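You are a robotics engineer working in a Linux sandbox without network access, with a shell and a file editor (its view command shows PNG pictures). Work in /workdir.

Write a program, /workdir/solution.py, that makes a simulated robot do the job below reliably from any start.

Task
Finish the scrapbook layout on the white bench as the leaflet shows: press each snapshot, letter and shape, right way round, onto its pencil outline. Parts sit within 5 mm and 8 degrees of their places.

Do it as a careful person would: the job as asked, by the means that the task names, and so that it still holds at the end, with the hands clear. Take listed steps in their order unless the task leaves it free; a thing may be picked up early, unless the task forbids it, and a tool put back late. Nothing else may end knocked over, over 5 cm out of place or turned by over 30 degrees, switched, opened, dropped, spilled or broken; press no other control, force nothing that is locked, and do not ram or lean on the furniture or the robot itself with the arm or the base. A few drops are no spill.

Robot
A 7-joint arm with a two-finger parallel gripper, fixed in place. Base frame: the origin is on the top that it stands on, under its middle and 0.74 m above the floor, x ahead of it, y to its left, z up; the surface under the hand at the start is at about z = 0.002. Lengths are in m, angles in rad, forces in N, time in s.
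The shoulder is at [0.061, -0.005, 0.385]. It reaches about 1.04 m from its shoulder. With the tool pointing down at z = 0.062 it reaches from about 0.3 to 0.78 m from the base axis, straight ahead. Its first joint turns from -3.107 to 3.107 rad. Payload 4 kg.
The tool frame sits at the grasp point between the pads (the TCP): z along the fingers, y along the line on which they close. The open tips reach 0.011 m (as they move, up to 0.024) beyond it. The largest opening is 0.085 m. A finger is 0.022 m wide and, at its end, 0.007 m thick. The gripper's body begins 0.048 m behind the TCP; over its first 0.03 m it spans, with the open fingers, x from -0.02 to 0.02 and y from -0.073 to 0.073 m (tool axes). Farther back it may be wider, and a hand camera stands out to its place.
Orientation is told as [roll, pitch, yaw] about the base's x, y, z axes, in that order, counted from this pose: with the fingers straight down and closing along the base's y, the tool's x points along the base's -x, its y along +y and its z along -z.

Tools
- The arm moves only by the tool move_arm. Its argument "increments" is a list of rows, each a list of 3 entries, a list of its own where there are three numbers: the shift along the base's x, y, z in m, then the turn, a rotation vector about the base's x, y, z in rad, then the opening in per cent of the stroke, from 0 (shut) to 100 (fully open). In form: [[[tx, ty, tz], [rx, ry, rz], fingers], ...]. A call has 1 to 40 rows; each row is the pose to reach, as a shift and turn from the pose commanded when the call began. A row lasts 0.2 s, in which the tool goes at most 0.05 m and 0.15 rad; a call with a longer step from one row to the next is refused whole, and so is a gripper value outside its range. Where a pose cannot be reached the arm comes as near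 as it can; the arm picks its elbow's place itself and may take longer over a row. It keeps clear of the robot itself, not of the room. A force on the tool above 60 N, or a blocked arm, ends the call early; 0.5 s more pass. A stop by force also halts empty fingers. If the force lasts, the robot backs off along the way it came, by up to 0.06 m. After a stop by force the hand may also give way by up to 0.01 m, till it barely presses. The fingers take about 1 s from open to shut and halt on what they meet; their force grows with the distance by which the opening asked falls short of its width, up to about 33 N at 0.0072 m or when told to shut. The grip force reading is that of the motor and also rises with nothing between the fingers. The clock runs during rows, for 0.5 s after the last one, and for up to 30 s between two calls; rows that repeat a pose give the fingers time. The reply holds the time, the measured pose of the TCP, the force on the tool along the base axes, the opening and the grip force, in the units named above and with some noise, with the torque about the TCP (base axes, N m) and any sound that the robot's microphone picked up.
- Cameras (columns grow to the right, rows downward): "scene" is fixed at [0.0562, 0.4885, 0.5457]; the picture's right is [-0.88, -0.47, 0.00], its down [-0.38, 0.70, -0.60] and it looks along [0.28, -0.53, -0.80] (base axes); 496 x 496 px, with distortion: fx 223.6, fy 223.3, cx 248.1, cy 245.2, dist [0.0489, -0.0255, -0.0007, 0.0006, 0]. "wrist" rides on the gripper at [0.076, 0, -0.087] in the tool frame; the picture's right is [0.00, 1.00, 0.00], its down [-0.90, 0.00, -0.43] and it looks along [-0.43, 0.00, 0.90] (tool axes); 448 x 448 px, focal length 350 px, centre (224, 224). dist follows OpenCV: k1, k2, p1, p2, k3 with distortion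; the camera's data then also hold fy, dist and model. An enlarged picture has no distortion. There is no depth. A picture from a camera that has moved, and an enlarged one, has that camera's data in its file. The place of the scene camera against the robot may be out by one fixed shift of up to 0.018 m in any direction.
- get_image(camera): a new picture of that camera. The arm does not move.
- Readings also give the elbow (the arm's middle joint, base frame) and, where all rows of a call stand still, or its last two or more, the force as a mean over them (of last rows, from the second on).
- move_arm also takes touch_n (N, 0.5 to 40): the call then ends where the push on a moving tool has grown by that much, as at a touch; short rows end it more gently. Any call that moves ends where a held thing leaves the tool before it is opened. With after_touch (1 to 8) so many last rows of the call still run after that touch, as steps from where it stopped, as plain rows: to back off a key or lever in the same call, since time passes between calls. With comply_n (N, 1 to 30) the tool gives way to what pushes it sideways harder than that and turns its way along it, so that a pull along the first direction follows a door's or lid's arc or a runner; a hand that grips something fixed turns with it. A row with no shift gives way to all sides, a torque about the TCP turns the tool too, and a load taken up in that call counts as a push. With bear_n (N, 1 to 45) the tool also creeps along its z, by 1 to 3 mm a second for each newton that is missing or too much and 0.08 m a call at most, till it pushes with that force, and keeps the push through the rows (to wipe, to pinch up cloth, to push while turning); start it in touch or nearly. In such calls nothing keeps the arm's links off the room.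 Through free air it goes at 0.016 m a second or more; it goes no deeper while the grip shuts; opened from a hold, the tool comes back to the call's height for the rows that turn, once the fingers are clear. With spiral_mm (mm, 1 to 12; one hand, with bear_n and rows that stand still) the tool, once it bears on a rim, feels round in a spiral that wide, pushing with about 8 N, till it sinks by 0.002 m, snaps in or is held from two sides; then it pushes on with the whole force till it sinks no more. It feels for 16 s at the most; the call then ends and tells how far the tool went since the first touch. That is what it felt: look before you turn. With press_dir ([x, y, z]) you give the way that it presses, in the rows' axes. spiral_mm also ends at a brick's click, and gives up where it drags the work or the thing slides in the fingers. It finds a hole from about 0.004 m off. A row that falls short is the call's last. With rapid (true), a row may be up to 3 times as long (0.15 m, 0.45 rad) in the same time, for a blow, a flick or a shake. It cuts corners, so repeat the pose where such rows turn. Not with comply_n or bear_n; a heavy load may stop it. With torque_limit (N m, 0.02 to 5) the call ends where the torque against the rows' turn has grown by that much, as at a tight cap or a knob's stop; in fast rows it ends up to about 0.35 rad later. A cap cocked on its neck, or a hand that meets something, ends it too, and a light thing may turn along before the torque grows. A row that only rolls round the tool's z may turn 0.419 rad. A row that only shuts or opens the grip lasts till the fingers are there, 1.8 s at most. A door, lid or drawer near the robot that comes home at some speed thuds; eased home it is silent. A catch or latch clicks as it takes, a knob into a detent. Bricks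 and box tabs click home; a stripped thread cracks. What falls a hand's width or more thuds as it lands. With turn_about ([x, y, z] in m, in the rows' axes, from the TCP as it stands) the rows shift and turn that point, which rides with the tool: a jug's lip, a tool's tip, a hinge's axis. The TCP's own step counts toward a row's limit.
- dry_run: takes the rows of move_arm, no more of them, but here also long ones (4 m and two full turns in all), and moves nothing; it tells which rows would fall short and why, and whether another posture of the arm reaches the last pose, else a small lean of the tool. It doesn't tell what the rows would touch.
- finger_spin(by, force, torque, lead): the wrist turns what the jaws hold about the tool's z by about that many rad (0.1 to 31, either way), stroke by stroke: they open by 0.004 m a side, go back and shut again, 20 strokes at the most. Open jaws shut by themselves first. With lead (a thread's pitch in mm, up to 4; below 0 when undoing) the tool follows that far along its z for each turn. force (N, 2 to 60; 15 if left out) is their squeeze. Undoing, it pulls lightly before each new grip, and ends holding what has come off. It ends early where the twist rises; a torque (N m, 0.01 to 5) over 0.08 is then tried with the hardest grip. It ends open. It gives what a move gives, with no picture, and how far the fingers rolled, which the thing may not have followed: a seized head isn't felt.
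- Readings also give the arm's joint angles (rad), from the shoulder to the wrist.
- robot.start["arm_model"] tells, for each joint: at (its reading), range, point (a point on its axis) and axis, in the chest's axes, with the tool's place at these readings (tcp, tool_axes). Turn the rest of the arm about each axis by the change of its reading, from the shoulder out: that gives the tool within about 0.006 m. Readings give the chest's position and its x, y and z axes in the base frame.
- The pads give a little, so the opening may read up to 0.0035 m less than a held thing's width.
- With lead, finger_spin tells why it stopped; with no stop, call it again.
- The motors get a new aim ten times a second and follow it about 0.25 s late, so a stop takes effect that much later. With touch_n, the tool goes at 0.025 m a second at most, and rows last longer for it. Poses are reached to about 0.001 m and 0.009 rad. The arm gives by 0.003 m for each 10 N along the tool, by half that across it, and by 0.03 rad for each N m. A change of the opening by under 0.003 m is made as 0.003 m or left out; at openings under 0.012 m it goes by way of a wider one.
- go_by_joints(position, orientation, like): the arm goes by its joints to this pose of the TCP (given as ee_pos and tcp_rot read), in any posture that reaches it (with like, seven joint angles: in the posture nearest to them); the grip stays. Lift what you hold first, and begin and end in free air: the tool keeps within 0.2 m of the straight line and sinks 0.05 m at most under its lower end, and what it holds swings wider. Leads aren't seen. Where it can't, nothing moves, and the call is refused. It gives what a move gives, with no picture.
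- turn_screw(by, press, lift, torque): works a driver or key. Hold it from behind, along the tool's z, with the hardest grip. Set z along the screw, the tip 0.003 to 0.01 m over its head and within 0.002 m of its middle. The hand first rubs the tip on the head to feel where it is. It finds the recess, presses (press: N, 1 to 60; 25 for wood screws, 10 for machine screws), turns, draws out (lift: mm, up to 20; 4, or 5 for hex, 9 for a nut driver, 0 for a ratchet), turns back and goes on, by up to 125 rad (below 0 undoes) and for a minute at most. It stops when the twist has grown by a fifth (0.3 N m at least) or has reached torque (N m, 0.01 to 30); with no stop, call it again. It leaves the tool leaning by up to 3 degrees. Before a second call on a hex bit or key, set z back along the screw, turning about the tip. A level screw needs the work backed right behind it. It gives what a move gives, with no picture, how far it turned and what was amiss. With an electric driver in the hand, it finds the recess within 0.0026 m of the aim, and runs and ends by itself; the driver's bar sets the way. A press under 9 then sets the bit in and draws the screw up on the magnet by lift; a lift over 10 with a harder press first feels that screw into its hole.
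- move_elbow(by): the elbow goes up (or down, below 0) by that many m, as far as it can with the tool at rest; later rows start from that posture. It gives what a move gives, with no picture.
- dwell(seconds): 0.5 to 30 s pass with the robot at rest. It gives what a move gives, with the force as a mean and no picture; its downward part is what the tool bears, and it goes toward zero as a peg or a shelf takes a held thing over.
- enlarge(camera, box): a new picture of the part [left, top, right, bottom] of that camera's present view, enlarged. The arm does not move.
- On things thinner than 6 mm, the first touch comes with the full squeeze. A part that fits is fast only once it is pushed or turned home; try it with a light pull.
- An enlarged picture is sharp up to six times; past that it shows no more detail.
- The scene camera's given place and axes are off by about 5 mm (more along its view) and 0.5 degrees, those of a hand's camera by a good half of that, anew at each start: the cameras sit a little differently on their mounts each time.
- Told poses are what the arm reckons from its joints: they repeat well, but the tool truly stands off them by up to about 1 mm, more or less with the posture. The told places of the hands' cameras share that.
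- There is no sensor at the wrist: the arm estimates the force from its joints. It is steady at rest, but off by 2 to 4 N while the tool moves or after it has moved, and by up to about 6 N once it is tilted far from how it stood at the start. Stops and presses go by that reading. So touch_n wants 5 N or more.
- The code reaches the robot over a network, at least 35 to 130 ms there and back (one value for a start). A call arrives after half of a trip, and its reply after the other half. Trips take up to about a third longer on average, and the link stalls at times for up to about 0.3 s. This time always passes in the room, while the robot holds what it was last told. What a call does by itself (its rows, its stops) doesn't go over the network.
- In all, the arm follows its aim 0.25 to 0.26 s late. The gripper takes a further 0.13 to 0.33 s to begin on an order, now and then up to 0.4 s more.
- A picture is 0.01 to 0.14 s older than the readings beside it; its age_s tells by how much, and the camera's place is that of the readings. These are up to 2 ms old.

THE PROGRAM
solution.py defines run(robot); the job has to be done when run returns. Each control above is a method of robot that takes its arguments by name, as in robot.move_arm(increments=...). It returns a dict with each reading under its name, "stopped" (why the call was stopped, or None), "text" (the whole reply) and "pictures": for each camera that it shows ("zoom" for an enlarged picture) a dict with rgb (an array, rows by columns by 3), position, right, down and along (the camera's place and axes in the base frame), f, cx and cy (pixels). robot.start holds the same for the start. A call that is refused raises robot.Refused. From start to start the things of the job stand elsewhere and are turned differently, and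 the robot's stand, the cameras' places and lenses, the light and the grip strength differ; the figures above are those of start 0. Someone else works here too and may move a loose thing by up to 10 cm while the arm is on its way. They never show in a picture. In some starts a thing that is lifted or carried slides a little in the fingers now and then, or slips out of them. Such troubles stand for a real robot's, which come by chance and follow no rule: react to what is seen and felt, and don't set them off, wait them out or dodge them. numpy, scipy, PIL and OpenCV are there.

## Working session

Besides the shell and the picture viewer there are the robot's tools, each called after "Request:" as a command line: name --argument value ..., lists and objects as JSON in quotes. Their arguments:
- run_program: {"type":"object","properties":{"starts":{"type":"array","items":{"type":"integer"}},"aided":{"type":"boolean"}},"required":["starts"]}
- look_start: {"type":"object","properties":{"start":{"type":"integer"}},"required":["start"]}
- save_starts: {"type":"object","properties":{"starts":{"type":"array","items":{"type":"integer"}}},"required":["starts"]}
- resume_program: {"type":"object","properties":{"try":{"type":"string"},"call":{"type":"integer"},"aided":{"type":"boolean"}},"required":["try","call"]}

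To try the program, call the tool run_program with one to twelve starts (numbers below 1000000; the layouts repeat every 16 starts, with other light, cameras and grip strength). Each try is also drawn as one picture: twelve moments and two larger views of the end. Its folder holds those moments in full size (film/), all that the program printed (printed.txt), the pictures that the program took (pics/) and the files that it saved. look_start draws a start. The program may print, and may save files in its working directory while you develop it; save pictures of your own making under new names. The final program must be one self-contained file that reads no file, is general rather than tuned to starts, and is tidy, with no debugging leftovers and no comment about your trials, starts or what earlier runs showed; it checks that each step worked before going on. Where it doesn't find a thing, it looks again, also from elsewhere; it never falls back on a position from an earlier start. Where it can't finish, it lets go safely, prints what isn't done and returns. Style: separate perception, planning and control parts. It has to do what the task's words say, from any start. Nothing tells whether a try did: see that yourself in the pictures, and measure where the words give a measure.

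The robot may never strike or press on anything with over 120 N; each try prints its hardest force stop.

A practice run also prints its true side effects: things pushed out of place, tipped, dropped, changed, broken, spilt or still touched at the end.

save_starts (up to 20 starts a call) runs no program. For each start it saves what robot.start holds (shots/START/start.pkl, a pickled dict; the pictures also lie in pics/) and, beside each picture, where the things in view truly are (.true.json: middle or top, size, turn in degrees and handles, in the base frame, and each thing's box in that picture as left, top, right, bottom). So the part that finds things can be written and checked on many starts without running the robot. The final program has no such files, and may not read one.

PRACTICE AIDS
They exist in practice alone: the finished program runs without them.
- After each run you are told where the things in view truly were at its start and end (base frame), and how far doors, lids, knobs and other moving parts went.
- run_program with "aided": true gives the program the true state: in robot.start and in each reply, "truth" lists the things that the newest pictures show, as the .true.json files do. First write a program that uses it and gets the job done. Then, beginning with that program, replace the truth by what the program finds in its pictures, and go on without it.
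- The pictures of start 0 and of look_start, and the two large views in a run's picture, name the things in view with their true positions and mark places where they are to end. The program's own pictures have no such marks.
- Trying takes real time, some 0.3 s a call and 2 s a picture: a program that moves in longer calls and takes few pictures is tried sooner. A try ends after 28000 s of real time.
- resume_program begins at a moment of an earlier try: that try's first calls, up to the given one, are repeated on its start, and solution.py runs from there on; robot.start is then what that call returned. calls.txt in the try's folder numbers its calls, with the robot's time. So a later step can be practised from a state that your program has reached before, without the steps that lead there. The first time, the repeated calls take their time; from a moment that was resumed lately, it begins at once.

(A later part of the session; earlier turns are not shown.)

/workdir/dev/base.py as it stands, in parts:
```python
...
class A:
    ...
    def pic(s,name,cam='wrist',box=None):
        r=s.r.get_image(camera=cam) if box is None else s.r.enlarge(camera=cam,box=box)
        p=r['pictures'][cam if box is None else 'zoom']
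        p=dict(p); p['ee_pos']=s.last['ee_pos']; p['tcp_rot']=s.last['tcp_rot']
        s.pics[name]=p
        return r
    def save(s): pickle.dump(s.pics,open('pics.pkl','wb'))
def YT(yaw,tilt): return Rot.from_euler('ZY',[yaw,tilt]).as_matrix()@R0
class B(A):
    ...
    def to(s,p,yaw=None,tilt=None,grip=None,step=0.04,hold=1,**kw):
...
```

View /workdir/v/a.png

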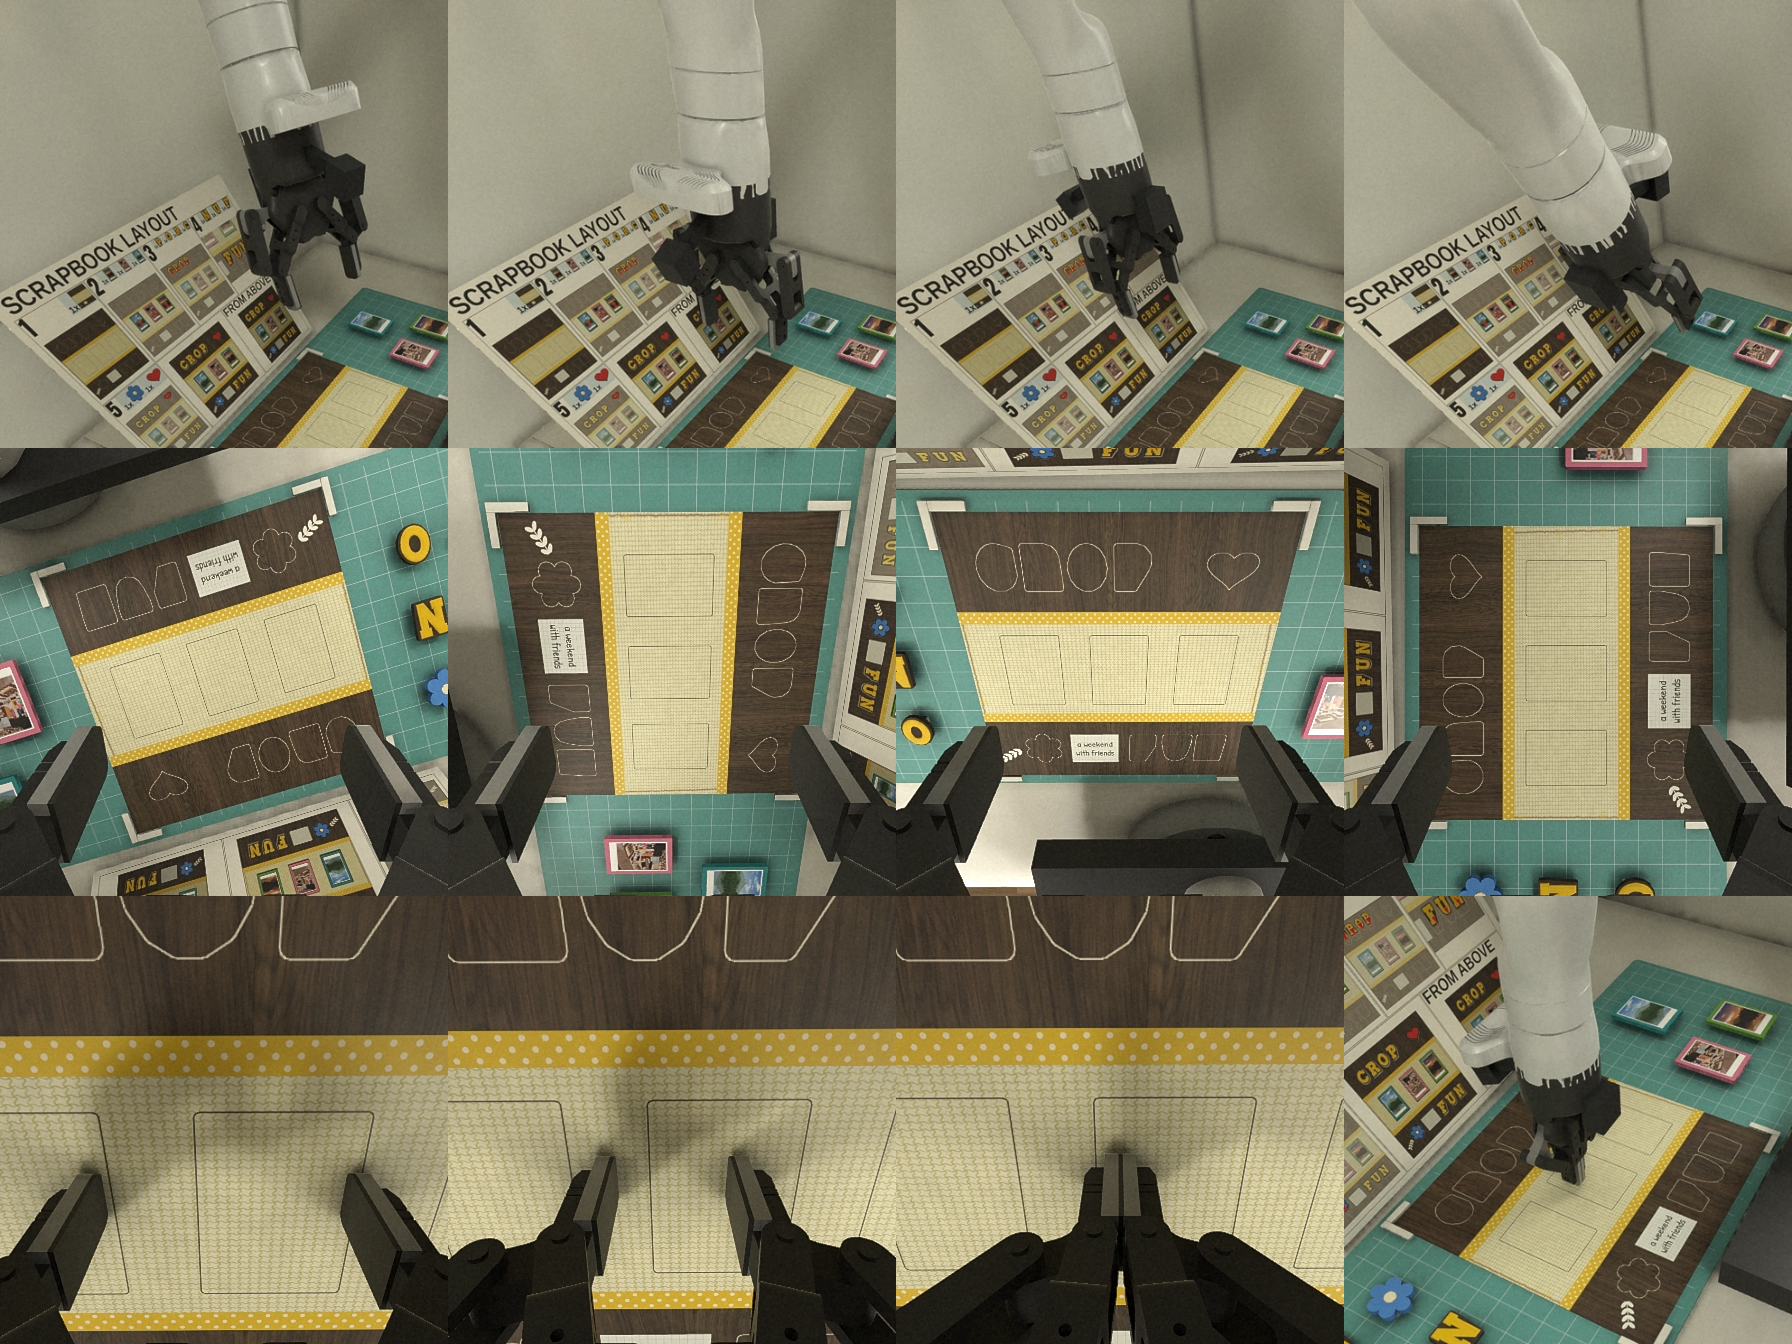

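```bash
cd /workdir && cat > dev/cal0.py <<'EOF'
import pickle,cv2,numpy as np
from scipy.spatial.transform import Rotation as Rot
from scipy.optimize import least_squares
P=pickle.load(open('runs/004_start0/pics.pkl','rb'))
def cam(p,m):
    R=np.array([p['right'],p['down'],p['along']]).T; U,_,V=np.linalg.svd(R); R=U@V
    return R@Rot.from_rotvec(m[3:6]).as_matrix(), p['position']+R@m[:3]
def proj(p,m,X):
    R,c=cam(p,m); d=(X-c)@R
    o=np.array([p['cx'],p['cy']])
    return p['f']*m[6]*d[...,:2]/d[...,2:]+o+m[7]
def back(p,m,uv,z):
    R,c=cam(p,m); d=np.c_[(uv-m[7]-[p['cx'],p['cy']])/p['f']/m[6],np.ones(len(uv))]@R.T
    return c+d*((z-c[2])/d[:,2])[:,None]
def W(u,v,z): return np.stack([0.31+v/1000,0.12-u/1000,z+0*u],-1)
def rect(p,m,u0,v0,half,res,z):
    g=np.arange(-half,half+1e-9,res); U,V=np.meshgrid(u0+g,v0-g)
    uv=proj(p,m,W(U,V,z)).astype(np.float32)
    return cv2.remap(p['rgb'],uv[...,0],uv[...,1],cv2.INTER_CUBIC),((uv>2)&(uv<445)).all(-1)
if __name__=='__main__':
    m=np.array([0,0,0,0,0,0,1,0.]); z=0.004
    pts=[(u,v) for u in (-120,-90,-60,-30,0,30,60,90,120) for v in (-115,-95,-45,45,95,115)]
    for it in range(3):
        obs=[]
        for k,(u,v) in enumerate(pts):
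            ref=None
            for i in (3,0,1,2):
                for j in range(6):
                    p=P[f'S{i}_{j}']; im,ok=rect(p,m,u,v,24,0.25,z)
                    if not ok.all(): continue
                    g=cv2.GaussianBlur(im.mean(2).astype(np.float32),(0,0),1.5); g-=cv2.GaussianBlur(g,(0,0),8)
                    if ref is None: ref=g[32:-32,32:-32]
                    r=cv2.matchTemplate(g,ref,cv2.TM_CCOEFF_NORMED); _,s,_,(x,y)=cv2.minMaxLoc(r)
                    if s<0.75 or not(0<x<64 and 0<y<64): continue
                    dx=0.5*(r[y,x-1]-r[y,x+1])/(r[y,x-1]-2*s+r[y,x+1]); dy=0.5*(r[y-1,x]-r[y+1,x])/(r[y-1,x]-2*s+r[y+1,x])
                    obs.append((k,f'S{i}_{j}',proj(p,m,W(np.array(u+(x+dx-32)*.25),np.array(v-(y+dy-32)*.25),z))))
        K=np.array([o[0] for o in obs])
        def res(x,free):
            mm=m.copy(); mm[free]=x[:-1]
            X=np.array([back(P[n],mm,uv[None],x[-1])[0,:2] for k,n,uv in obs])
            for k in set(K): X[K==k]-=X[K==k].mean(0)
            return X.ravel()*1000
        for free in ([0,1,2,3,4,5,6],[0,1,2,3,4,5]):
            s=least_squares(res,np.r_[m[free],z],args=(free,),loss='soft_l1',f_scale=0.2,x_scale=0.001)
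            print(len(obs),np.round(s.x,4),np.sqrt(np.mean(s.fun**2)),np.median(abs(s.fun)))
        m[free]=s.x[:-1]; z=s.x[-1]
    np.save('dev/m0.npy',np.r_[m,z])
    acc=0;w=0
    for j in range(6):
        im,ok=rect(P[f'S3_{j}'],m,0,0,165,0.25,z); acc=acc+im*ok[...,None].astype(float); w=w+ok
    cv2.imwrite('v/sheet.png',(acc/np.maximum(w,1)[...,None])[:,:,::-1])
EOF
python3 dev/cal0.py
```

```text
206 [-9.000e-04  9.000e-04 -1.170e-02  1.100e-03  6.300e-03  1.000e-04
  9.942e-01  3.900e-03] 0.21875228610429323 0.12133924366811155
206 [-0.0009  0.0007 -0.0114  0.0005  0.0062  0.      0.0038] 0.22004089448412303 0.12354971663329321
211 [-9.000e-04  1.100e-03 -1.220e-02  1.700e-03  6.400e-03 -2.000e-04
  9.928e-01  3.900e-03] 0.15447458107132542 0.1200920128317795
211 [-0.0009  0.0008 -0.0117  0.001   0.0064 -0.0003  0.0038] 0.15556696077549168 0.1228417620359485
211 [-1.000e-03  1.100e-03 -1.250e-02  1.700e-03  6.600e-03 -6.000e-04
  9.924e-01  3.900e-03] 0.15436290704240574 0.1183471386609139
211 [-0.001   0.0008 -0.012   0.0009  0.0066 -0.0007  0.0038] 0.15560844102867394 0.12143779259769782[ WARN:0@14.726] global loadsave.cpp:1063 imwrite_ Unsupported depth image for selected encoder is fallbacked to CV_8U.
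```

View /workdir/v/sheet.png

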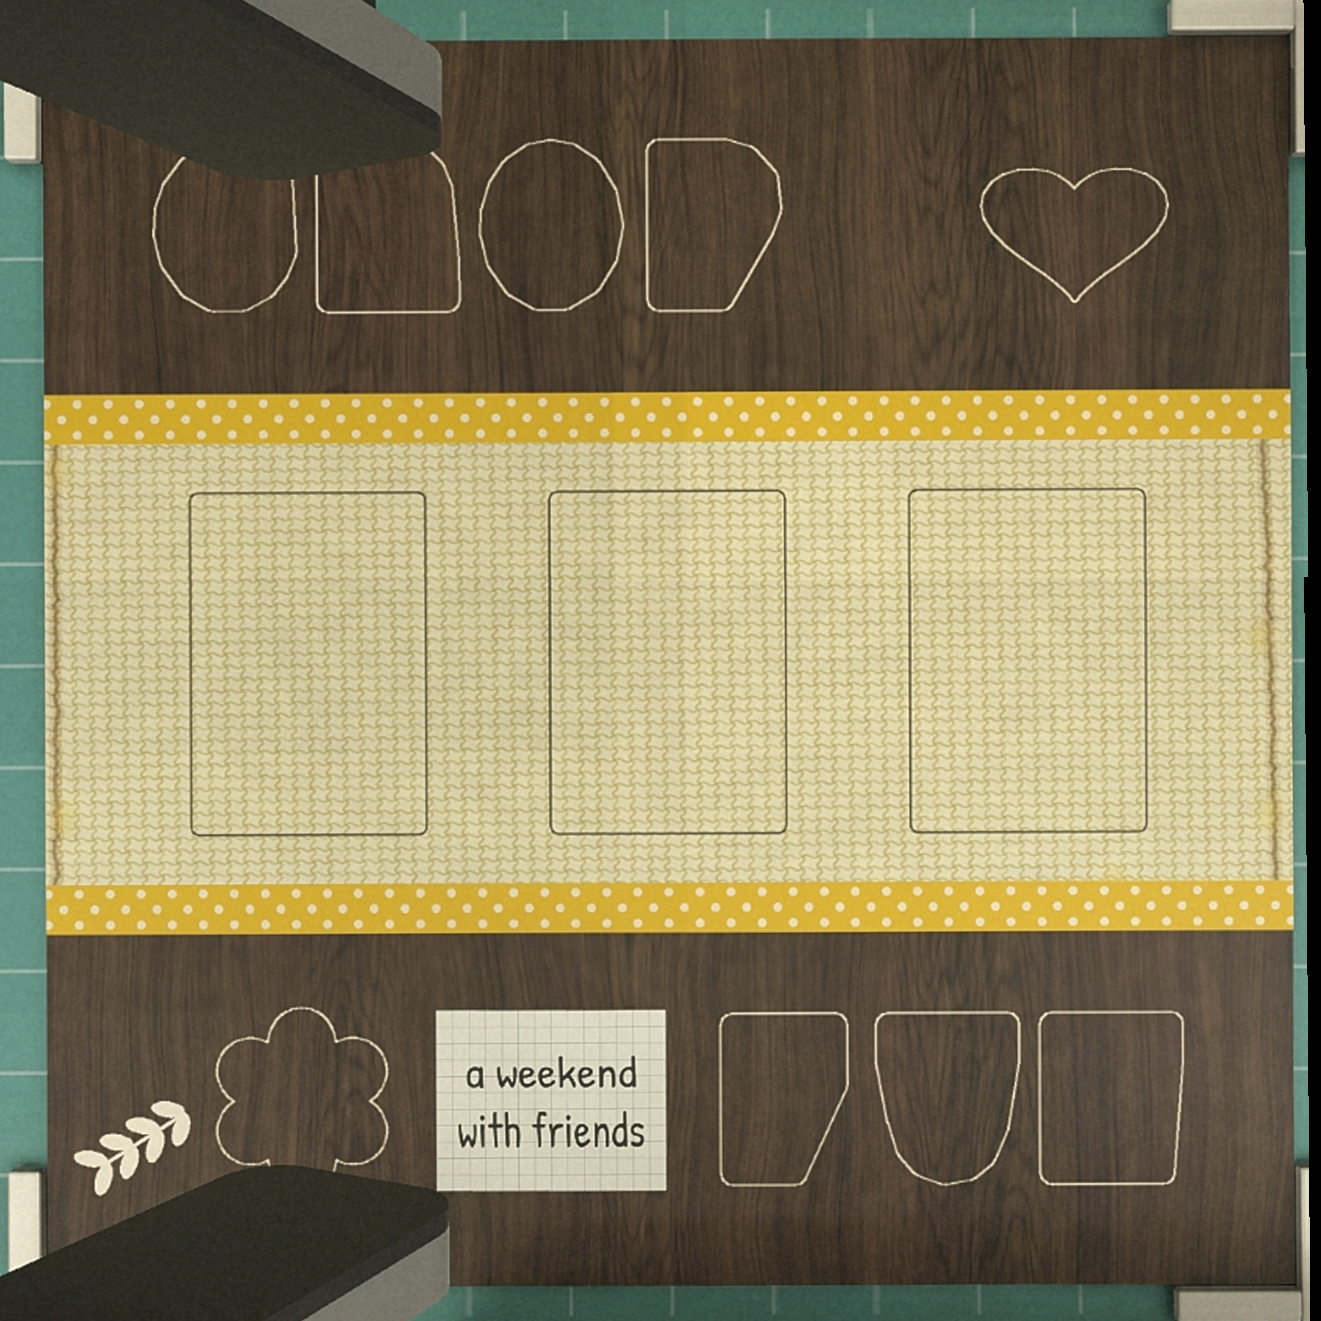

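```bash
cd /workdir && cat > dev/model0.py <<'EOF'
import sys; sys.path.insert(0,'dev')
from cal0 import *
mz=np.load('dev/m0.npy'); m,z=mz[:-1],mz[-1]
res=0.2; half=165
def view(i):
    acc=0;w=0
    for j in range(6):
        im,ok=rect(P[f'S{i}_{j}'],m,0,0,half,res,z); acc=acc+im*ok[...,None].astype(np.float32); w=w+ok
    return (acc/np.maximum(w,1)[...,None]).astype(np.float32)
a=view(3); b=view(1); n=a.shape[0]
a[:,:int(n*0.40)]=b[:,:int(n*0.40)]
# sheet borders from the step to the teal mat
t=a[...,1]-a[...,0]
def edge(prof):
    d=np.abs(np.diff(cv2.GaussianBlur(prof[None],(0,0),1.5)[0])); k=d.argmax(); return k+0.5+0.5*(d[k-1]-d[k+1])/(d[k-1]-2*d[k]+d[k+1])
E=[]
for c in range(450,1250,40):
    E.append((c,20+edge(t[20:100,c-10:c+10].mean(1)),1,-1)); E.append((c,n-100+edge(t[n-100:n-20,c-10:c+10].mean(1)),1,1))
for c in list(range(280,460,40))+list(range(1200,1400,40)):
    E.append((20+edge(t[c-10:c+10,20:100].mean(0)),c,0,-1)); E.append((n-100+edge(t[c-10:c+10,n-100:n-10].mean(0)),c,0,1))
E=np.array(E)
def f(x):
    M=np.array([[x[0],-x[1],x[2]],[x[1],x[0],x[3]]]); q=np.c_[E[:,:2],np.ones(len(E))]@M.T
    return q[np.arange(len(E)),E[:,2].astype(int)]-((n-1)/2+E[:,3]*152.4/res)
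s=least_squares(f,[1,0,0,0],loss='soft_l1'); x=s.x; print(x,np.round(s.fun,1))
a=cv2.warpAffine(a,np.array([[x[0],-x[1],x[2]],[x[1],x[0],x[3]]]),(n,n),flags=cv2.INTER_CUBIC)
np.save('dev/sheet.npy',a)
g=a.mean(2); r=cv2.GaussianBlur(g,(0,0),1.2)-cv2.medianBlur(np.clip(g,0,255).astype(np.uint8),21)
seeds=dict(C=(-105,105),R=(-67,105),O=(-28,105),P=(10,105),heart=(100,105),flower=(-90,-107),F=(26,-107),U=(68,-107),N=(108,-107),teal=(-88,0),pink=(0,0),green=(88,0))
out={}
vis=np.clip(a,0,255).astype(np.uint8).copy()
for k,(u,v) in seeds.items():
    rr=-r if k in('teal','pink','green') else r
    th=np.radians(np.arange(0,360,2)); rad=np.arange(8,52 if k in('teal','pink','green') else 26,0.05)
    wall=(rr>(35 if k in('teal','pink','green') else 25)).astype(np.uint8); wall=cv2.dilate(wall,np.ones((3,3),np.uint8))
    ff=wall.copy(); cv2.floodFill(ff,None,(int((u+half)/res),int((half-v)/res)),2)
    c=max(cv2.findContours((ff==2).astype(np.uint8),cv2.RETR_EXTERNAL,cv2.CHAIN_APPROX_NONE)[0],key=len)[:,0].astype(float)
    from scipy.ndimage import gaussian_filter1d,map_coordinates
    cs=gaussian_filter1d(c,3,axis=0,mode='wrap'); T=np.roll(cs,-2,0)-np.roll(cs,2,0); N=np.c_[T[:,1],-T[:,0]]; N/=np.linalg.norm(N,axis=1)[:,None]
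    ss=np.arange(-7,7.01,0.25); Q=cs[:,None]+ss[None,:,None]*N[:,None]
    pr=map_coordinates(rr,[Q[...,1],Q[...,0]],order=1); cs=cs+ss[pr.argmax(1)][:,None]*N
    cs=gaussian_filter1d(cs,1.5,axis=0,mode='wrap')
    uv=np.c_[cs[:,0]*res-half,half-cs[:,1]*res]
    lo,hi=uv.min(0),uv.max(0); out[k]=uv
    print(k,'centre',np.round((lo+hi)/2,2),'size',np.round(hi-lo,2))
    cv2.polylines(vis,[(cs*16).astype(np.int32)],True,(255,0,0),1,cv2.LINE_AA,4)
pickle.dump(out,open('dev/outlines.pkl','wb'))
cv2.imwrite('v/sheet.png',cv2.resize(vis[:,:,::-1],None,fx=0.6,fy=0.6,interpolation=cv2.INTER_AREA))
col=a[:,int((half+44)/res)-20:int((half+44)/res)+20].mean(1)
for lo,hi,ch in [(60,72,0),(48,60,2),(-60,-48,2),(-72,-60,0)]:
    i0=int((half-hi)/res); print(half-(i0+edge(col[i0:int((half-lo)/res),ch]))*res)
card=(g[int((half+75)/res):int((half+140)/res),int((half-65)/res):int((half+5)/res)]>150); ys,xs=np.nonzero(card)
print('card',-65+np.percentile(xs,[0.1,99.9])*res,-75-np.percentile(ys,[0.1,99.9])*res)
for u,v in [(44,0),(44,60),(44,90),(-28,-89),(0,158)]: print(a[int((half-v)/res)-8:int((half-v)/res)+8,int((half+u)/res)-40:int((half+u)/res)+40].mean((0,1)))
EOF
python3 dev/model0.py
python3 - <<'EOF'
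import sys; sys.path.insert(0,'/workdir/dev')
import os; os.chdir('/workdir')
from cal0 import *
m=np.array([0,0,0,0,0,0,1,0.])
Q=dict(c=(-291,8),r=(-357,86),o=(-225,-70),p=(-357,8),f=(-357,-70),u=(-291,86),n=(-225,8),heart=(-291,-73),flower=(-225,86))
rows=[np.hstack([rect(P[f'L{i}_{k}'],m,u,v,27,0.25,0.018)[0] for k,(u,v) in Q.items()]) for i in (0,1)]
Q=dict(teal=(282,80),pink=(235,-40),green=(330,-40))
r=np.hstack([rect(P[f'P{i}_{k}'],m,u,v,48,0.3,0.017)[0] for i in (0,1) for k,(u,v) in Q.items()])
r=np.pad(r,((0,0),(0,rows[0].shape[1]-r.shape[1]),(0,0)))
cv2.imwrite('v/a.png',np.vstack(rows+[r])[:,:,::-1])
EOF
```

```text
[9.76894067e-01 6.02428287e-04 2.92036374e+00 1.67519460e+01] [  0.6  -0.7   0.3  -1.    0.3  -0.7   0.1  -1.1  -0.   -1.3  -0.3  -1.1
   2.6   0.1   2.5   0.2   2.2  -0.4   2.1  -0.    1.9  -0.4   1.6  -0.2
   1.3  -0.5   1.1  -0.8   0.9  -0.8   0.8  -0.8   0.4  -0.9   0.1  -0.9
   0.5  -1.6   0.2  -1.8  -9.4   9.2  -9.1   9.5  -9.2   9.5  -8.9  10.
  -8.9  10.4  -6.   10.9 -36.9  11.  -36.9  11.9 -36.9  11.9 -36.9  11.8]
C centre [-109.88  106.83] size [35.01 41.56]
R centre [-69.91 106.8 ] size [35.03 42.  ]
O centre [-29.9  106.71] size [34.98 41.43]
P centre [  9.8  106.69] size [32.8  41.82]
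heart centre [ 97.86 104.37] size [45.48 32.03]
flower centre [ -91.19 -106.91] size [41.6  45.39]
F centre [  26.79 -106.8 ] size [31.19 42.  ]
U centre [  66.7  -106.61] size [35.   42.02]
N centre [ 106.7 -106.6] size [35. 42.]
teal centre [-89.59  -0.2 ] size [57.99 84.  ]
pink centre [-1.56 -0.09] size [57.94 83.84]
green centre [86.4  0.3] size [58.   83.83]
66.12161415368318
53.96189937591552
-53.731077340245264
-65.96060867905618
card [-58.2  -2.2] [ -85. -129.]
[213.27551 203.33844 156.96628]
[219.4941  183.58846  69.1173 ]
[85.13107  69.406265 52.141438]
[216.92441 213.22763 191.12946]
[ 88.5868  132.89775 116.93679]
```

View /workdir/v/a.png

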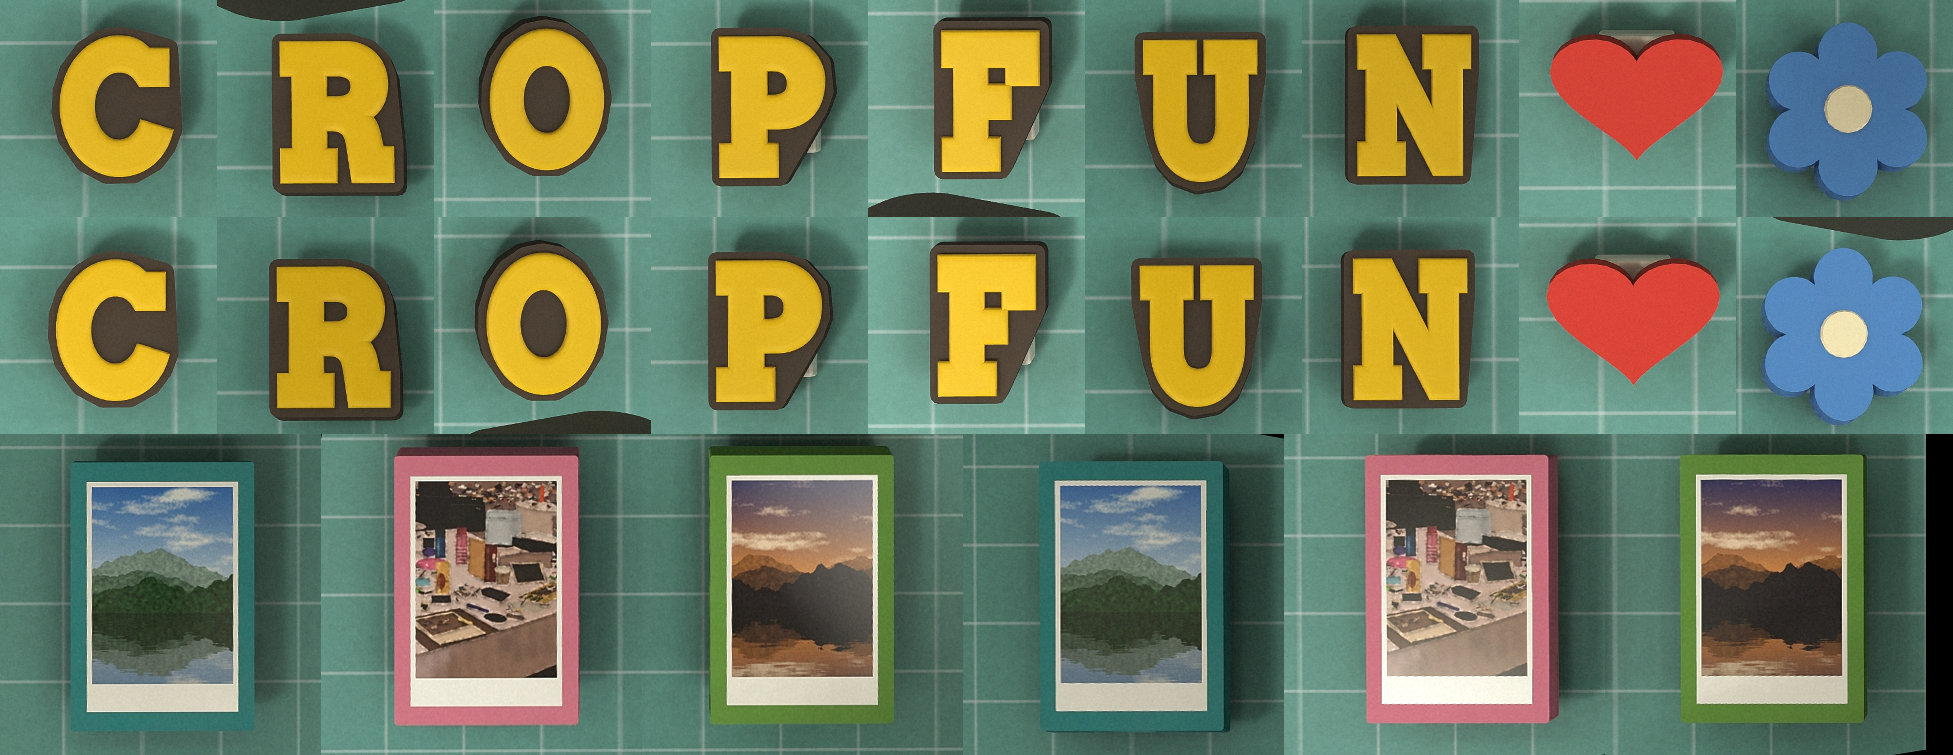

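```bash
cd /workdir && cat > dev/e3.py <<'EOF'
def reach(w): return 0.0113+np.sqrt(0.0572**2-(w/2-0.006)**2)-np.sqrt(0.0572**2-0.0365**2)
def tcp_for(pt,yaw,tilt,w,low):
    """pt: xy of the contact's middle; low: height of the fingers' lowest corner"""
    R=YT(yaw,tilt); s=0.011 if tilt<0.05 else min(0.011,0.005/3*(1/np.tan(tilt)-np.tan(tilt)))
    h=R[:,0]*[1,1,0]; h/=np.linalg.norm(h)
    corner=np.array([pt[0],pt[1],low])-s*h
    return corner-R@np.array([-0.011,0,reach(w)])
def run(robot):
    a=B(robot); pi=np.pi; up=np.array([0,0,1.])
    W=lambda u,v,z=0.004: np.array([0.31+v/1000,0.12-u/1000,z])
    pc=lambda w: w/0.085*100
    def truth(name,tag):
        r=a.pic(tag)
        for t in r['truth'] if isinstance(r['truth'],list) else r['truth']['things']:
            if name in t['name']: print('   TRUTH',tag,t['centre'],t['yaw'],t['tilt'],t['foot_top_z'],{k:v for k,v in t.items() if k not in('centre','yaw','tilt','foot_top_z','box','size','name')})
    def move(name,src,dst,yaw,tilt,w,via=None):
        p=tcp_for(src,yaw,tilt,w,0.0122)
        a.to(p+0.06*up,yaw,tilt,grip=pc(w+0.014)); truth(name,name+'0')
        a.to(p,step=0.015); a.to(p,grip=pc(w-0.004),hold=4); truth(name,name+'1')
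        a.to(p+0.025*up,step=0.015); truth(name,name+'2')
        q=tcp_for(dst,yaw,tilt,w,0.0052)
        if via is not None: a.to([via[0],via[1],p[2]+0.025])
        a.to(q+0.025*up); truth(name,name+'3')
        a.to(q+0.003*up,step=0.015)
        a.to(q-0.003*up,step=0.002,touch_n=5); truth(name,name+'4')
        return q
    def nudge(name,dst,yaw,w,tag):
        q=tcp_for(dst,yaw,0,w,0.0055)
        a.to(q+0.03*up,yaw,0,grip=pc(w+0.012),hold=3); a.to(q,step=0.015); a.to(q,grip=pc(w-0.004),hold=4)
        a.to(q+0.006*up,step=0.001,touch_n=6); truth(name,tag)
        a.to(q,step=0.002); a.to(q,grip=pc(w+0.012),hold=3); a.to(q+0.03*up)
    a.to([0.4,0.1,0.22],-pi,0)
    q=move('green',W(330,-40),W(88,0),-pi,0,0.056,via=[0.36,-0.1])
    a.to(a.p,grip=pc(0.068),hold=3); a.to(q+0.03*up); truth('green','g5')
    nudge('green',W(88,0),-pi,0.056,'g6')
    a.to(W(88,0,0.05),grip=0,hold=5); a.to(W(88,0,0.038),step=0.01)
    for F in (6,12,20):
        a.to(W(88,0,0.025),step=0.002,touch_n=F); a.to(W(88,0,0.038),step=0.01)
    truth('green','g7')
    nudge('green',W(88,0),-pi,0.056,'g8')
    a.to([0.36,0.25,0.12],-1.5*pi,0.3)
    q=move('sticker n',W(-225,8),W(108.3,-106.7),-1.5*pi,0.6,0.040)
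    a.to(a.p,grip=pc(0.052),hold=3); a.to(q+0.04*up); truth('sticker n','n5')
    a.pic('sc',cam='scene',box=[160,130,340,310])
    a.to([0.36,0.25,0.12],-1.5*pi,0.0)
    q=move('sticker o',W(-225,-70),W(-28.3,106.7),-1.5*pi,0.0,0.040)
    a.to(a.p,grip=pc(0.052),hold=3); a.to(q+0.04*up); truth('sticker o','o5')
    a.save()
EOF
cat dev/base.py dev/e3.py > solution.py
```

```text
(no output)
```

Request:
run_program --starts '[0]' --aided true

```text
start 0: the program ran to its end; ended at 97 s after 76 calls; force stops 0; side effects: none; picture: runs/005_start0/film.png
truly, at the start (base frame, m): foam sticker c middle [0.318, 0.411, 0.014], turned -90.0 degrees; foam sticker r middle [0.396, 0.477, 0.014], turned -90.0 degrees; foam sticker o middle [0.24, 0.345, 0.014], turned -90.0 degrees; foam sticker p middle [0.318, 0.477, 0.014], turned -90.0 degrees; foam sticker f middle [0.24, 0.477, 0.014], turned -90.0 degrees; foam sticker u middle [0.396, 0.411, 0.014], turned -90.0 degrees; foam sticker n middle [0.318, 0.345, 0.014], turned -90.0 degrees; teal framed snapshot middle [0.39, -0.162, 0.014], turned -90.0 degrees; pink framed snapshot middle [0.27, -0.115, 0.014], turned -90.0 degrees; green framed snapshot middle [0.27, -0.21, 0.014], turned -90.0 degrees; red foam heart middle [0.237, 0.411, 0.014], turned -90.0 degrees; blue foam flower middle [0.396, 0.345, 0.015], turned -90.0 degrees; scrapbook layout leaflet middle [0.586, 0.114, 0.133], turned -89.0 degrees; pencil marked layout sheet middle [0.31, 0.12, 0.004], turned -90.0 degrees
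truly, at the end (base frame, m): foam sticker c middle [0.318, 0.411, 0.014], turned -90.0 degrees; foam sticker r middle [0.396, 0.477, 0.014], turned -90.0 degrees; foam sticker o middle [0.417, 0.149, 0.008], turned -90.0 degrees; foam sticker p middle [0.318, 0.477, 0.014], turned -90.0 degrees; foam sticker f middle [0.24, 0.477, 0.014], turned -90.0 degrees; foam sticker u middle [0.396, 0.411, 0.014], turned -90.0 degrees; foam sticker n middle [0.204, 0.012, 0.008], turned -90.0 degrees; teal framed snapshot middle [0.39, -0.162, 0.014], turned -90.0 degrees; pink framed snapshot middle [0.27, -0.115, 0.014], turned -90.0 degrees; green framed snapshot middle [0.31, 0.032, 0.007], turned -91.0 degrees; red foam heart middle [0.237, 0.411, 0.014], turned -90.0 degrees; blue foam flower middle [0.396, 0.345, 0.015], turned -90.0 degrees; pencil marked layout sheet middle [0.31, 0.12, 0.004], turned -90.0 degrees; scrapbook layout leaflet middle [0.586, 0.114, 0.133], turned -89.0 degrees
.004, 0.011] {}
to [0.36 0.25 0.12] -4.71 0.0 -> [0.3597, 0.2489, 0.1202] rerr 0.003 F [0.7, -0.4, 0.6] w 0.0521 0.0 q [1.12, 0.74, 0.62, 2.07, -0.79, 0.59, -1.51] stop None t 81.7 []
to [0.24   0.345  0.0949] -4.71 0.0 -> [0.2394, 0.3454, 0.0947] rerr 0.009 F [0.4, 1.3, 1.5] w 0.0551 0.0 q [1.5, 0.79, 0.58, 2.08, -0.88, 0.52, -1.83] stop None t 83.3 []
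   TRUTH sticker o0 [0.24, 0.345, 0.014] -90.0 0 [0.011, 0.018] {}
to [0.24   0.345  0.0349] -4.71 0.0 -> [0.2406, 0.3448, 0.0349] rerr 0.006 F [1.1, -0.2, 0.7] w 0.0551 0.1 q [1.37, 0.92, 0.41, 2.06, -1.03, 0.38, -1.69] stop None t 85.1 []
to [0.24   0.345  0.0349] -4.71 0.0 -> [0.2403, 0.3448, 0.0351] rerr 0.006 F [0.8, -0.1, 1.8] w 0.0373 2.7 q [1.37, 0.92, 0.41, 2.06, -1.03, 0.38, -1.69] stop None t 86.8 ['mean force: [0.65, -0.13, 1.54]']
   TRUTH sticker o1 [0.24, 0.345, 0.014] -90.0 0 [0.011, 0.018] {}
to [0.24   0.345  0.0599] -4.71 0.0 -> [0.2392, 0.3451, 0.0599] rerr 0.007 F [0.2, 0.7, -0.5] w 0.0373 2.1 q [1.44, 0.86, 0.48, 2.08, -0.97, 0.44, -1.76] stop None t 88.2 []
   TRUTH sticker o2 [0.239, 0.345, 0.039] -90.0 1 [0.035, 0.043] {}
to [0.4167 0.1483 0.0529] -4.71 0.0 -> [0.4173, 0.148, 0.0527] rerr 0.006 F [2.3, 0.5, 1.0] w 0.0373 2.2 q [0.66, 0.86, 0.38, 2.08, -0.9, 0.37, -1.11] stop None t 90.6 []
   TRUTH sticker o3 [0.417, 0.149, 0.032] -90.0 0 [0.029, 0.036] {}
to [0.4167 0.1483 0.0309] -4.71 0.0 -> [0.4163, 0.1484, 0.0307] rerr 0.004 F [2.5, -1.0, 0.6] w 0.0373 2.8 q [0.62, 0.91, 0.32, 2.07, -0.94, 0.31, -1.07] stop None t 92.0 []
to [0.4167 0.1483 0.0249] -4.71 0.0 -> [0.4169, 0.1485, 0.0272] rerr 0.006 F [2.7, -0.8, 0.7] w 0.0373 2.3 q [0.61, 0.92, 0.31, 2.07, -0.95, 0.3, -1.06] stop stopped in row 4: the force on the tool changed by as much as was asked; the commanded pose now lies on the row's line, as far along as the tool got t 93.6 ["stopped in row 4: the force on the tool changed by as much as was asked; the commanded pose now lies on the row's line, as far along as the tool got"]
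   TRUTH sticker o4 [0.417, 0.149, 0.008] -90.0 0 [0.004, 0.011] {}
to [0.4169 0.1485 0.0272] -4.71 0.0 -> [0.4169, 0.1485, 0.0271] rerr 0.006 F [2.7, -0.6, 0.2] w 0.0521 0.1 q [0.61, 0.92, 0.31, 2.07, -0.95, 0.3, -1.06] stop None t 95.2 ['mean force: [2.65, -0.59, 0.2]']
to [0.4167 0.1483 0.0679] -4.71 0.0 -> [0.4166, 0.1487, 0.0685] rerr 0.005 F [1.4, 1.5, -0.8] w 0.0521 0.0 q [0.69, 0.83, 0.43, 2.08, -0.87, 0.41, -1.14] stop None t 96.4 []
   TRUTH o5 [0.417, 0.149, 0.008] -90.0 0 [0.004, 0.011] {}
```

```bash
cd /workdir && sed -e "s/stopped in row \([0-9]*\): the force on the tool changed by as much as was asked; the commanded pose now lies on the row's line, as far along as the tool got/TOUCH\1/g" -e 's/q \[[^]]*\] //' -e "s/'mean force[^']*'//" -e 's/stop None//' -e 's/^to .*-> //' runs/005_start0/printed.txt | head -66; python3 -c "
import pickle,cv2,numpy as np
P=pickle.load(open('runs/005_start0/pics.pkl','rb'))
g=lambda n:cv2.resize(P[n]['rgb'][:,:,::-1],(448,448))
cv2.imwrite('v/a.png',np.vstack([np.hstack([g(n) for n in ['green0','green3','g6','g8']]),np.hstack([g(n) for n in ['sticker n0','sticker n3','sc','sticker o3']])]))
"
```

```text
[0.4047, 0.1546, 0.2526] rerr 0.006 F [1.8, -0.5, -0.4] w 0.0853 0.0  t 3.4 []
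[0.4003, 0.1001, 0.2199] rerr 0.006 F [1.7, 1.1, 0.2] w 0.0853 0.1  t 7.0 []
[0.2689, -0.2109, 0.0921] rerr 0.004 F [1.7, 0.2, 0.8] w 0.0705 0.1  t 9.7 []
   TRUTH green0 [0.27, -0.21, 0.014] -90.0 0 [0.011, 0.017] {}
[0.2707, -0.2095, 0.0324] rerr 0.006 F [2.8, 1.4, 0.2] w 0.0705 0.1  t 11.5 []
[0.2703, -0.21, 0.0325] rerr 0.005 F [0.6, 0.6, -0.3] w 0.0559 18.0  t 13.2 []
   TRUTH green1 [0.27, -0.21, 0.014] -90.0 0 [0.011, 0.017] {}
[0.27, -0.2094, 0.0572] rerr 0.005 F [2.2, 0.1, 0.7] w 0.0559 17.8  t 14.7 []
   TRUTH green2 [0.27, -0.209, 0.038] -90.0 0 [0.035, 0.041] {}
[0.3601, -0.0999, 0.0575] rerr 0.008 F [1.6, -0.2, 1.1] w 0.0559 18.3  t 16.5 []
[0.3088, 0.031, 0.05] rerr 0.009 F [0.8, 0.8, 0.5] w 0.0559 18.6  t 18.4 []
   TRUTH green3 [0.308, 0.031, 0.031] -90.0 0 [0.028, 0.034] {}
[0.3103, 0.0329, 0.0284] rerr 0.007 F [0.8, 1.5, 1.3] w 0.0559 17.8  t 19.9 []
[0.3101, 0.0318, 0.0256] rerr 0.006 F [1.6, 0.3, 0.8] w 0.0559 18.2 stop TOUCH5 t 21.5 ["TOUCH5"]
   TRUTH green4 [0.31, 0.032, 0.007] -90.0 0 [0.004, 0.01] {}
[0.31, 0.0318, 0.0255] rerr 0.006 F [1.4, 0.3, 0.2] w 0.068 0.1  t 23.1 []
[0.3096, 0.0319, 0.0558] rerr 0.009 F [0.7, 1.8, 1.0] w 0.0683 0.1  t 24.1 []
   TRUTH g5 [0.31, 0.032, 0.007] -90.0 0 [0.004, 0.01] {}
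[0.3105, 0.0321, 0.0555] rerr 0.003 F [2.7, 0.9, 0.4] w 0.0683 0.0  t 25.7 []
[0.3101, 0.0321, 0.0247] rerr 0.003 F [0.8, 1.3, 0.8] w 0.068 0.1  t 27.0 []
[0.31, 0.0321, 0.026] rerr 0.007 F [1.3, 0.0, 0.7] w 0.0559 17.7  t 28.6 []
[0.3097, 0.0323, 0.0319] rerr 0.007 F [2.6, 0.9, 0.2] w 0.0559 18.0  t 30.7 []
   TRUTH g6 [0.31, 0.032, 0.013] -90.0 1 [0.01, 0.016] {}
[0.3098, 0.0314, 0.0261] rerr 0.002 F [2.2, 1.0, 1.4] w 0.0559 17.9  t 32.5 []
[0.3106, 0.0317, 0.0249] rerr 0.003 F [1.3, 0.9, -0.6] w 0.068 0.0  t 33.9 []
[0.3099, 0.0329, 0.0556] rerr 0.009 F [1.8, 0.8, -1.0] w 0.068 0.1  t 34.9 []
[0.3097, 0.0319, 0.0494] rerr 0.007 F [1.8, -0.1, 0.4] w 0.0 22.4  t 36.8 []
[0.31, 0.0319, 0.0388] rerr 0.007 F [1.5, -0.1, 0.6] w 0.0 21.9  t 38.1 []
[0.3101, 0.0317, 0.0342] rerr 0.009 F [0.8, 0.0, 2.1] w 0.0 22.5 stop TOUCH4 t 39.6 ["TOUCH4"]
[0.3102, 0.0318, 0.0376] rerr 0.007 F [0.4, 0.2, -0.1] w 0.0 21.9  t 40.6 []
[0.3096, 0.0318, 0.0341] rerr 0.006 F [2.0, 1.4, 1.7] w 0.0 21.7 stop TOUCH6 t 42.5 ["TOUCH6"]
[0.3102, 0.0318, 0.0383] rerr 0.004 F [1.4, 1.4, 1.3] w 0.0 21.9  t 43.5 []
[0.3099, 0.0317, 0.034] rerr 0.003 F [0.6, 0.5, 1.1] w 0.0 23.0 stop TOUCH8 t 45.7 ["TOUCH8"]
[0.3098, 0.0318, 0.0377] rerr 0.003 F [1.3, 1.6, 0.3] w 0.0 21.8  t 46.8 []
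   TRUTH g7 [0.31, 0.032, 0.007] -90.0 0 [0.004, 0.01] {}
[0.31, 0.0325, 0.0559] rerr 0.003 F [0.1, 1.0, 1.6] w 0.0675 0.1  t 48.4 []
[0.3098, 0.0318, 0.0255] rerr 0.003 F [0.3, 1.9, 1.2] w 0.0675 0.1  t 49.8 []
[0.311, 0.0322, 0.0257] rerr 0.009 F [1.5, 1.4, 1.7] w 0.0559 18.6  t 52.0 []
[0.3096, 0.0314, 0.0315] rerr 0.003 F [3.1, 1.1, -0.7] w 0.0559 18.8  t 54.0 []
   TRUTH g8 [0.31, 0.031, 0.013] -91.0 0 [0.01, 0.016] {}
[0.3102, 0.032, 0.0257] rerr 0.003 F [3.3, 0.8, 2.8] w 0.0559 18.8  t 55.6 []
[0.3097, 0.0319, 0.0255] rerr 0.003 F [2.3, 0.1, 1.9] w 0.068 0.0  t 57.1 []
[0.31, 0.0329, 0.0557] rerr 0.007 F [2.8, 0.9, 1.2] w 0.068 0.0  t 58.1 []
[0.3598, 0.2493, 0.1197] rerr 0.01 F [1.9, 1.0, 1.3] w 0.068 0.2  t 62.2 []
[0.3181, 0.3504, 0.0971] rerr 0.004 F [0.3, 0.1, 0.0] w 0.054 0.1  t 63.8 []
   TRUTH sticker n0 [0.318, 0.345, 0.014] -90.0 0 [0.011, 0.018] {}
[0.3181, 0.3497, 0.0372] rerr 0.007 F [1.9, -0.2, 0.0] w 0.054 0.0  t 65.6 []
[0.3182, 0.3497, 0.0375] rerr 0.002 F [1.1, -0.2, -0.3] w 0.0373 2.5  t 67.3 []
   TRUTH sticker n1 [0.318, 0.345, 0.014] -90.0 0 [0.011, 0.018] {}
[0.3174, 0.3502, 0.062] rerr 0.002 F [3.6, 0.4, -1.7] w 0.0373 2.6  t 68.8 []
   TRUTH sticker n2 [0.318, 0.346, 0.039] -90.0 0 [0.036, 0.042] {}
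[0.2035, 0.0171, 0.0556] rerr 0.005 F [3.1, 0.4, -0.8] w 0.0373 2.5  t 72.1 []
   TRUTH sticker n3 [0.204, 0.013, 0.032] -90.0 0 [0.029, 0.036] {}
[0.203, 0.0165, 0.033] rerr 0.005 F [2.3, -0.1, -0.1] w 0.0373 2.4  t 73.5 []
[0.2039, 0.0162, 0.0293] rerr 0.006 F [2.3, 1.2, 0.0] w 0.0373 2.6 stop TOUCH4 t 75.0 ["TOUCH4"]
   TRUTH sticker n4 [0.204, 0.012, 0.008] -90.0 0 [0.004, 0.011] {}
[0.2039, 0.0162, 0.0293] rerr 0.005 F [2.1, 0.9, -0.4] w 0.0521 0.2  t 76.7 []
[0.2036, 0.0179, 0.0703] rerr 0.01 F [1.9, 1.5, -1.1] w 0.0521 0.0  t 78.9 []
   TRUTH n5 [0.204, 0.012, 0.008] -90.0 0 [0.004, 0.011] {}
[0.3597, 0.2489, 0.1202] rerr 0.003 F [0.7, -0.4, 0.6] w 0.0521 0.0  t 81.7 []
[0.2394, 0.3454, 0.0947] rerr 0.009 F [0.4, 1.3, 1.5] w 0.0551 0.0  t 83.3 []
   TRUTH sticker o0 [0.24, 0.345, 0.014] -90.0 0 [0.011, 0.018] {}
[0.2406, 0.3448, 0.0349] rerr 0.006 F [1.1, -0.2, 0.7] w 0.0551 0.1  t 85.1 []
[0.2403, 0.3448, 0.0351] rerr 0.006 F [0.8, -0.1, 1.8] w 0.0373 2.7  t 86.8 []
   TRUTH sticker o1 [0.24, 0.345, 0.014] -90.0 0 [0.011, 0.018] {}
[0.2392, 0.3451, 0.0599] rerr 0.007 F [0.2, 0.7, -0.5] w 0.0373 2.1  t 88.2 []
```

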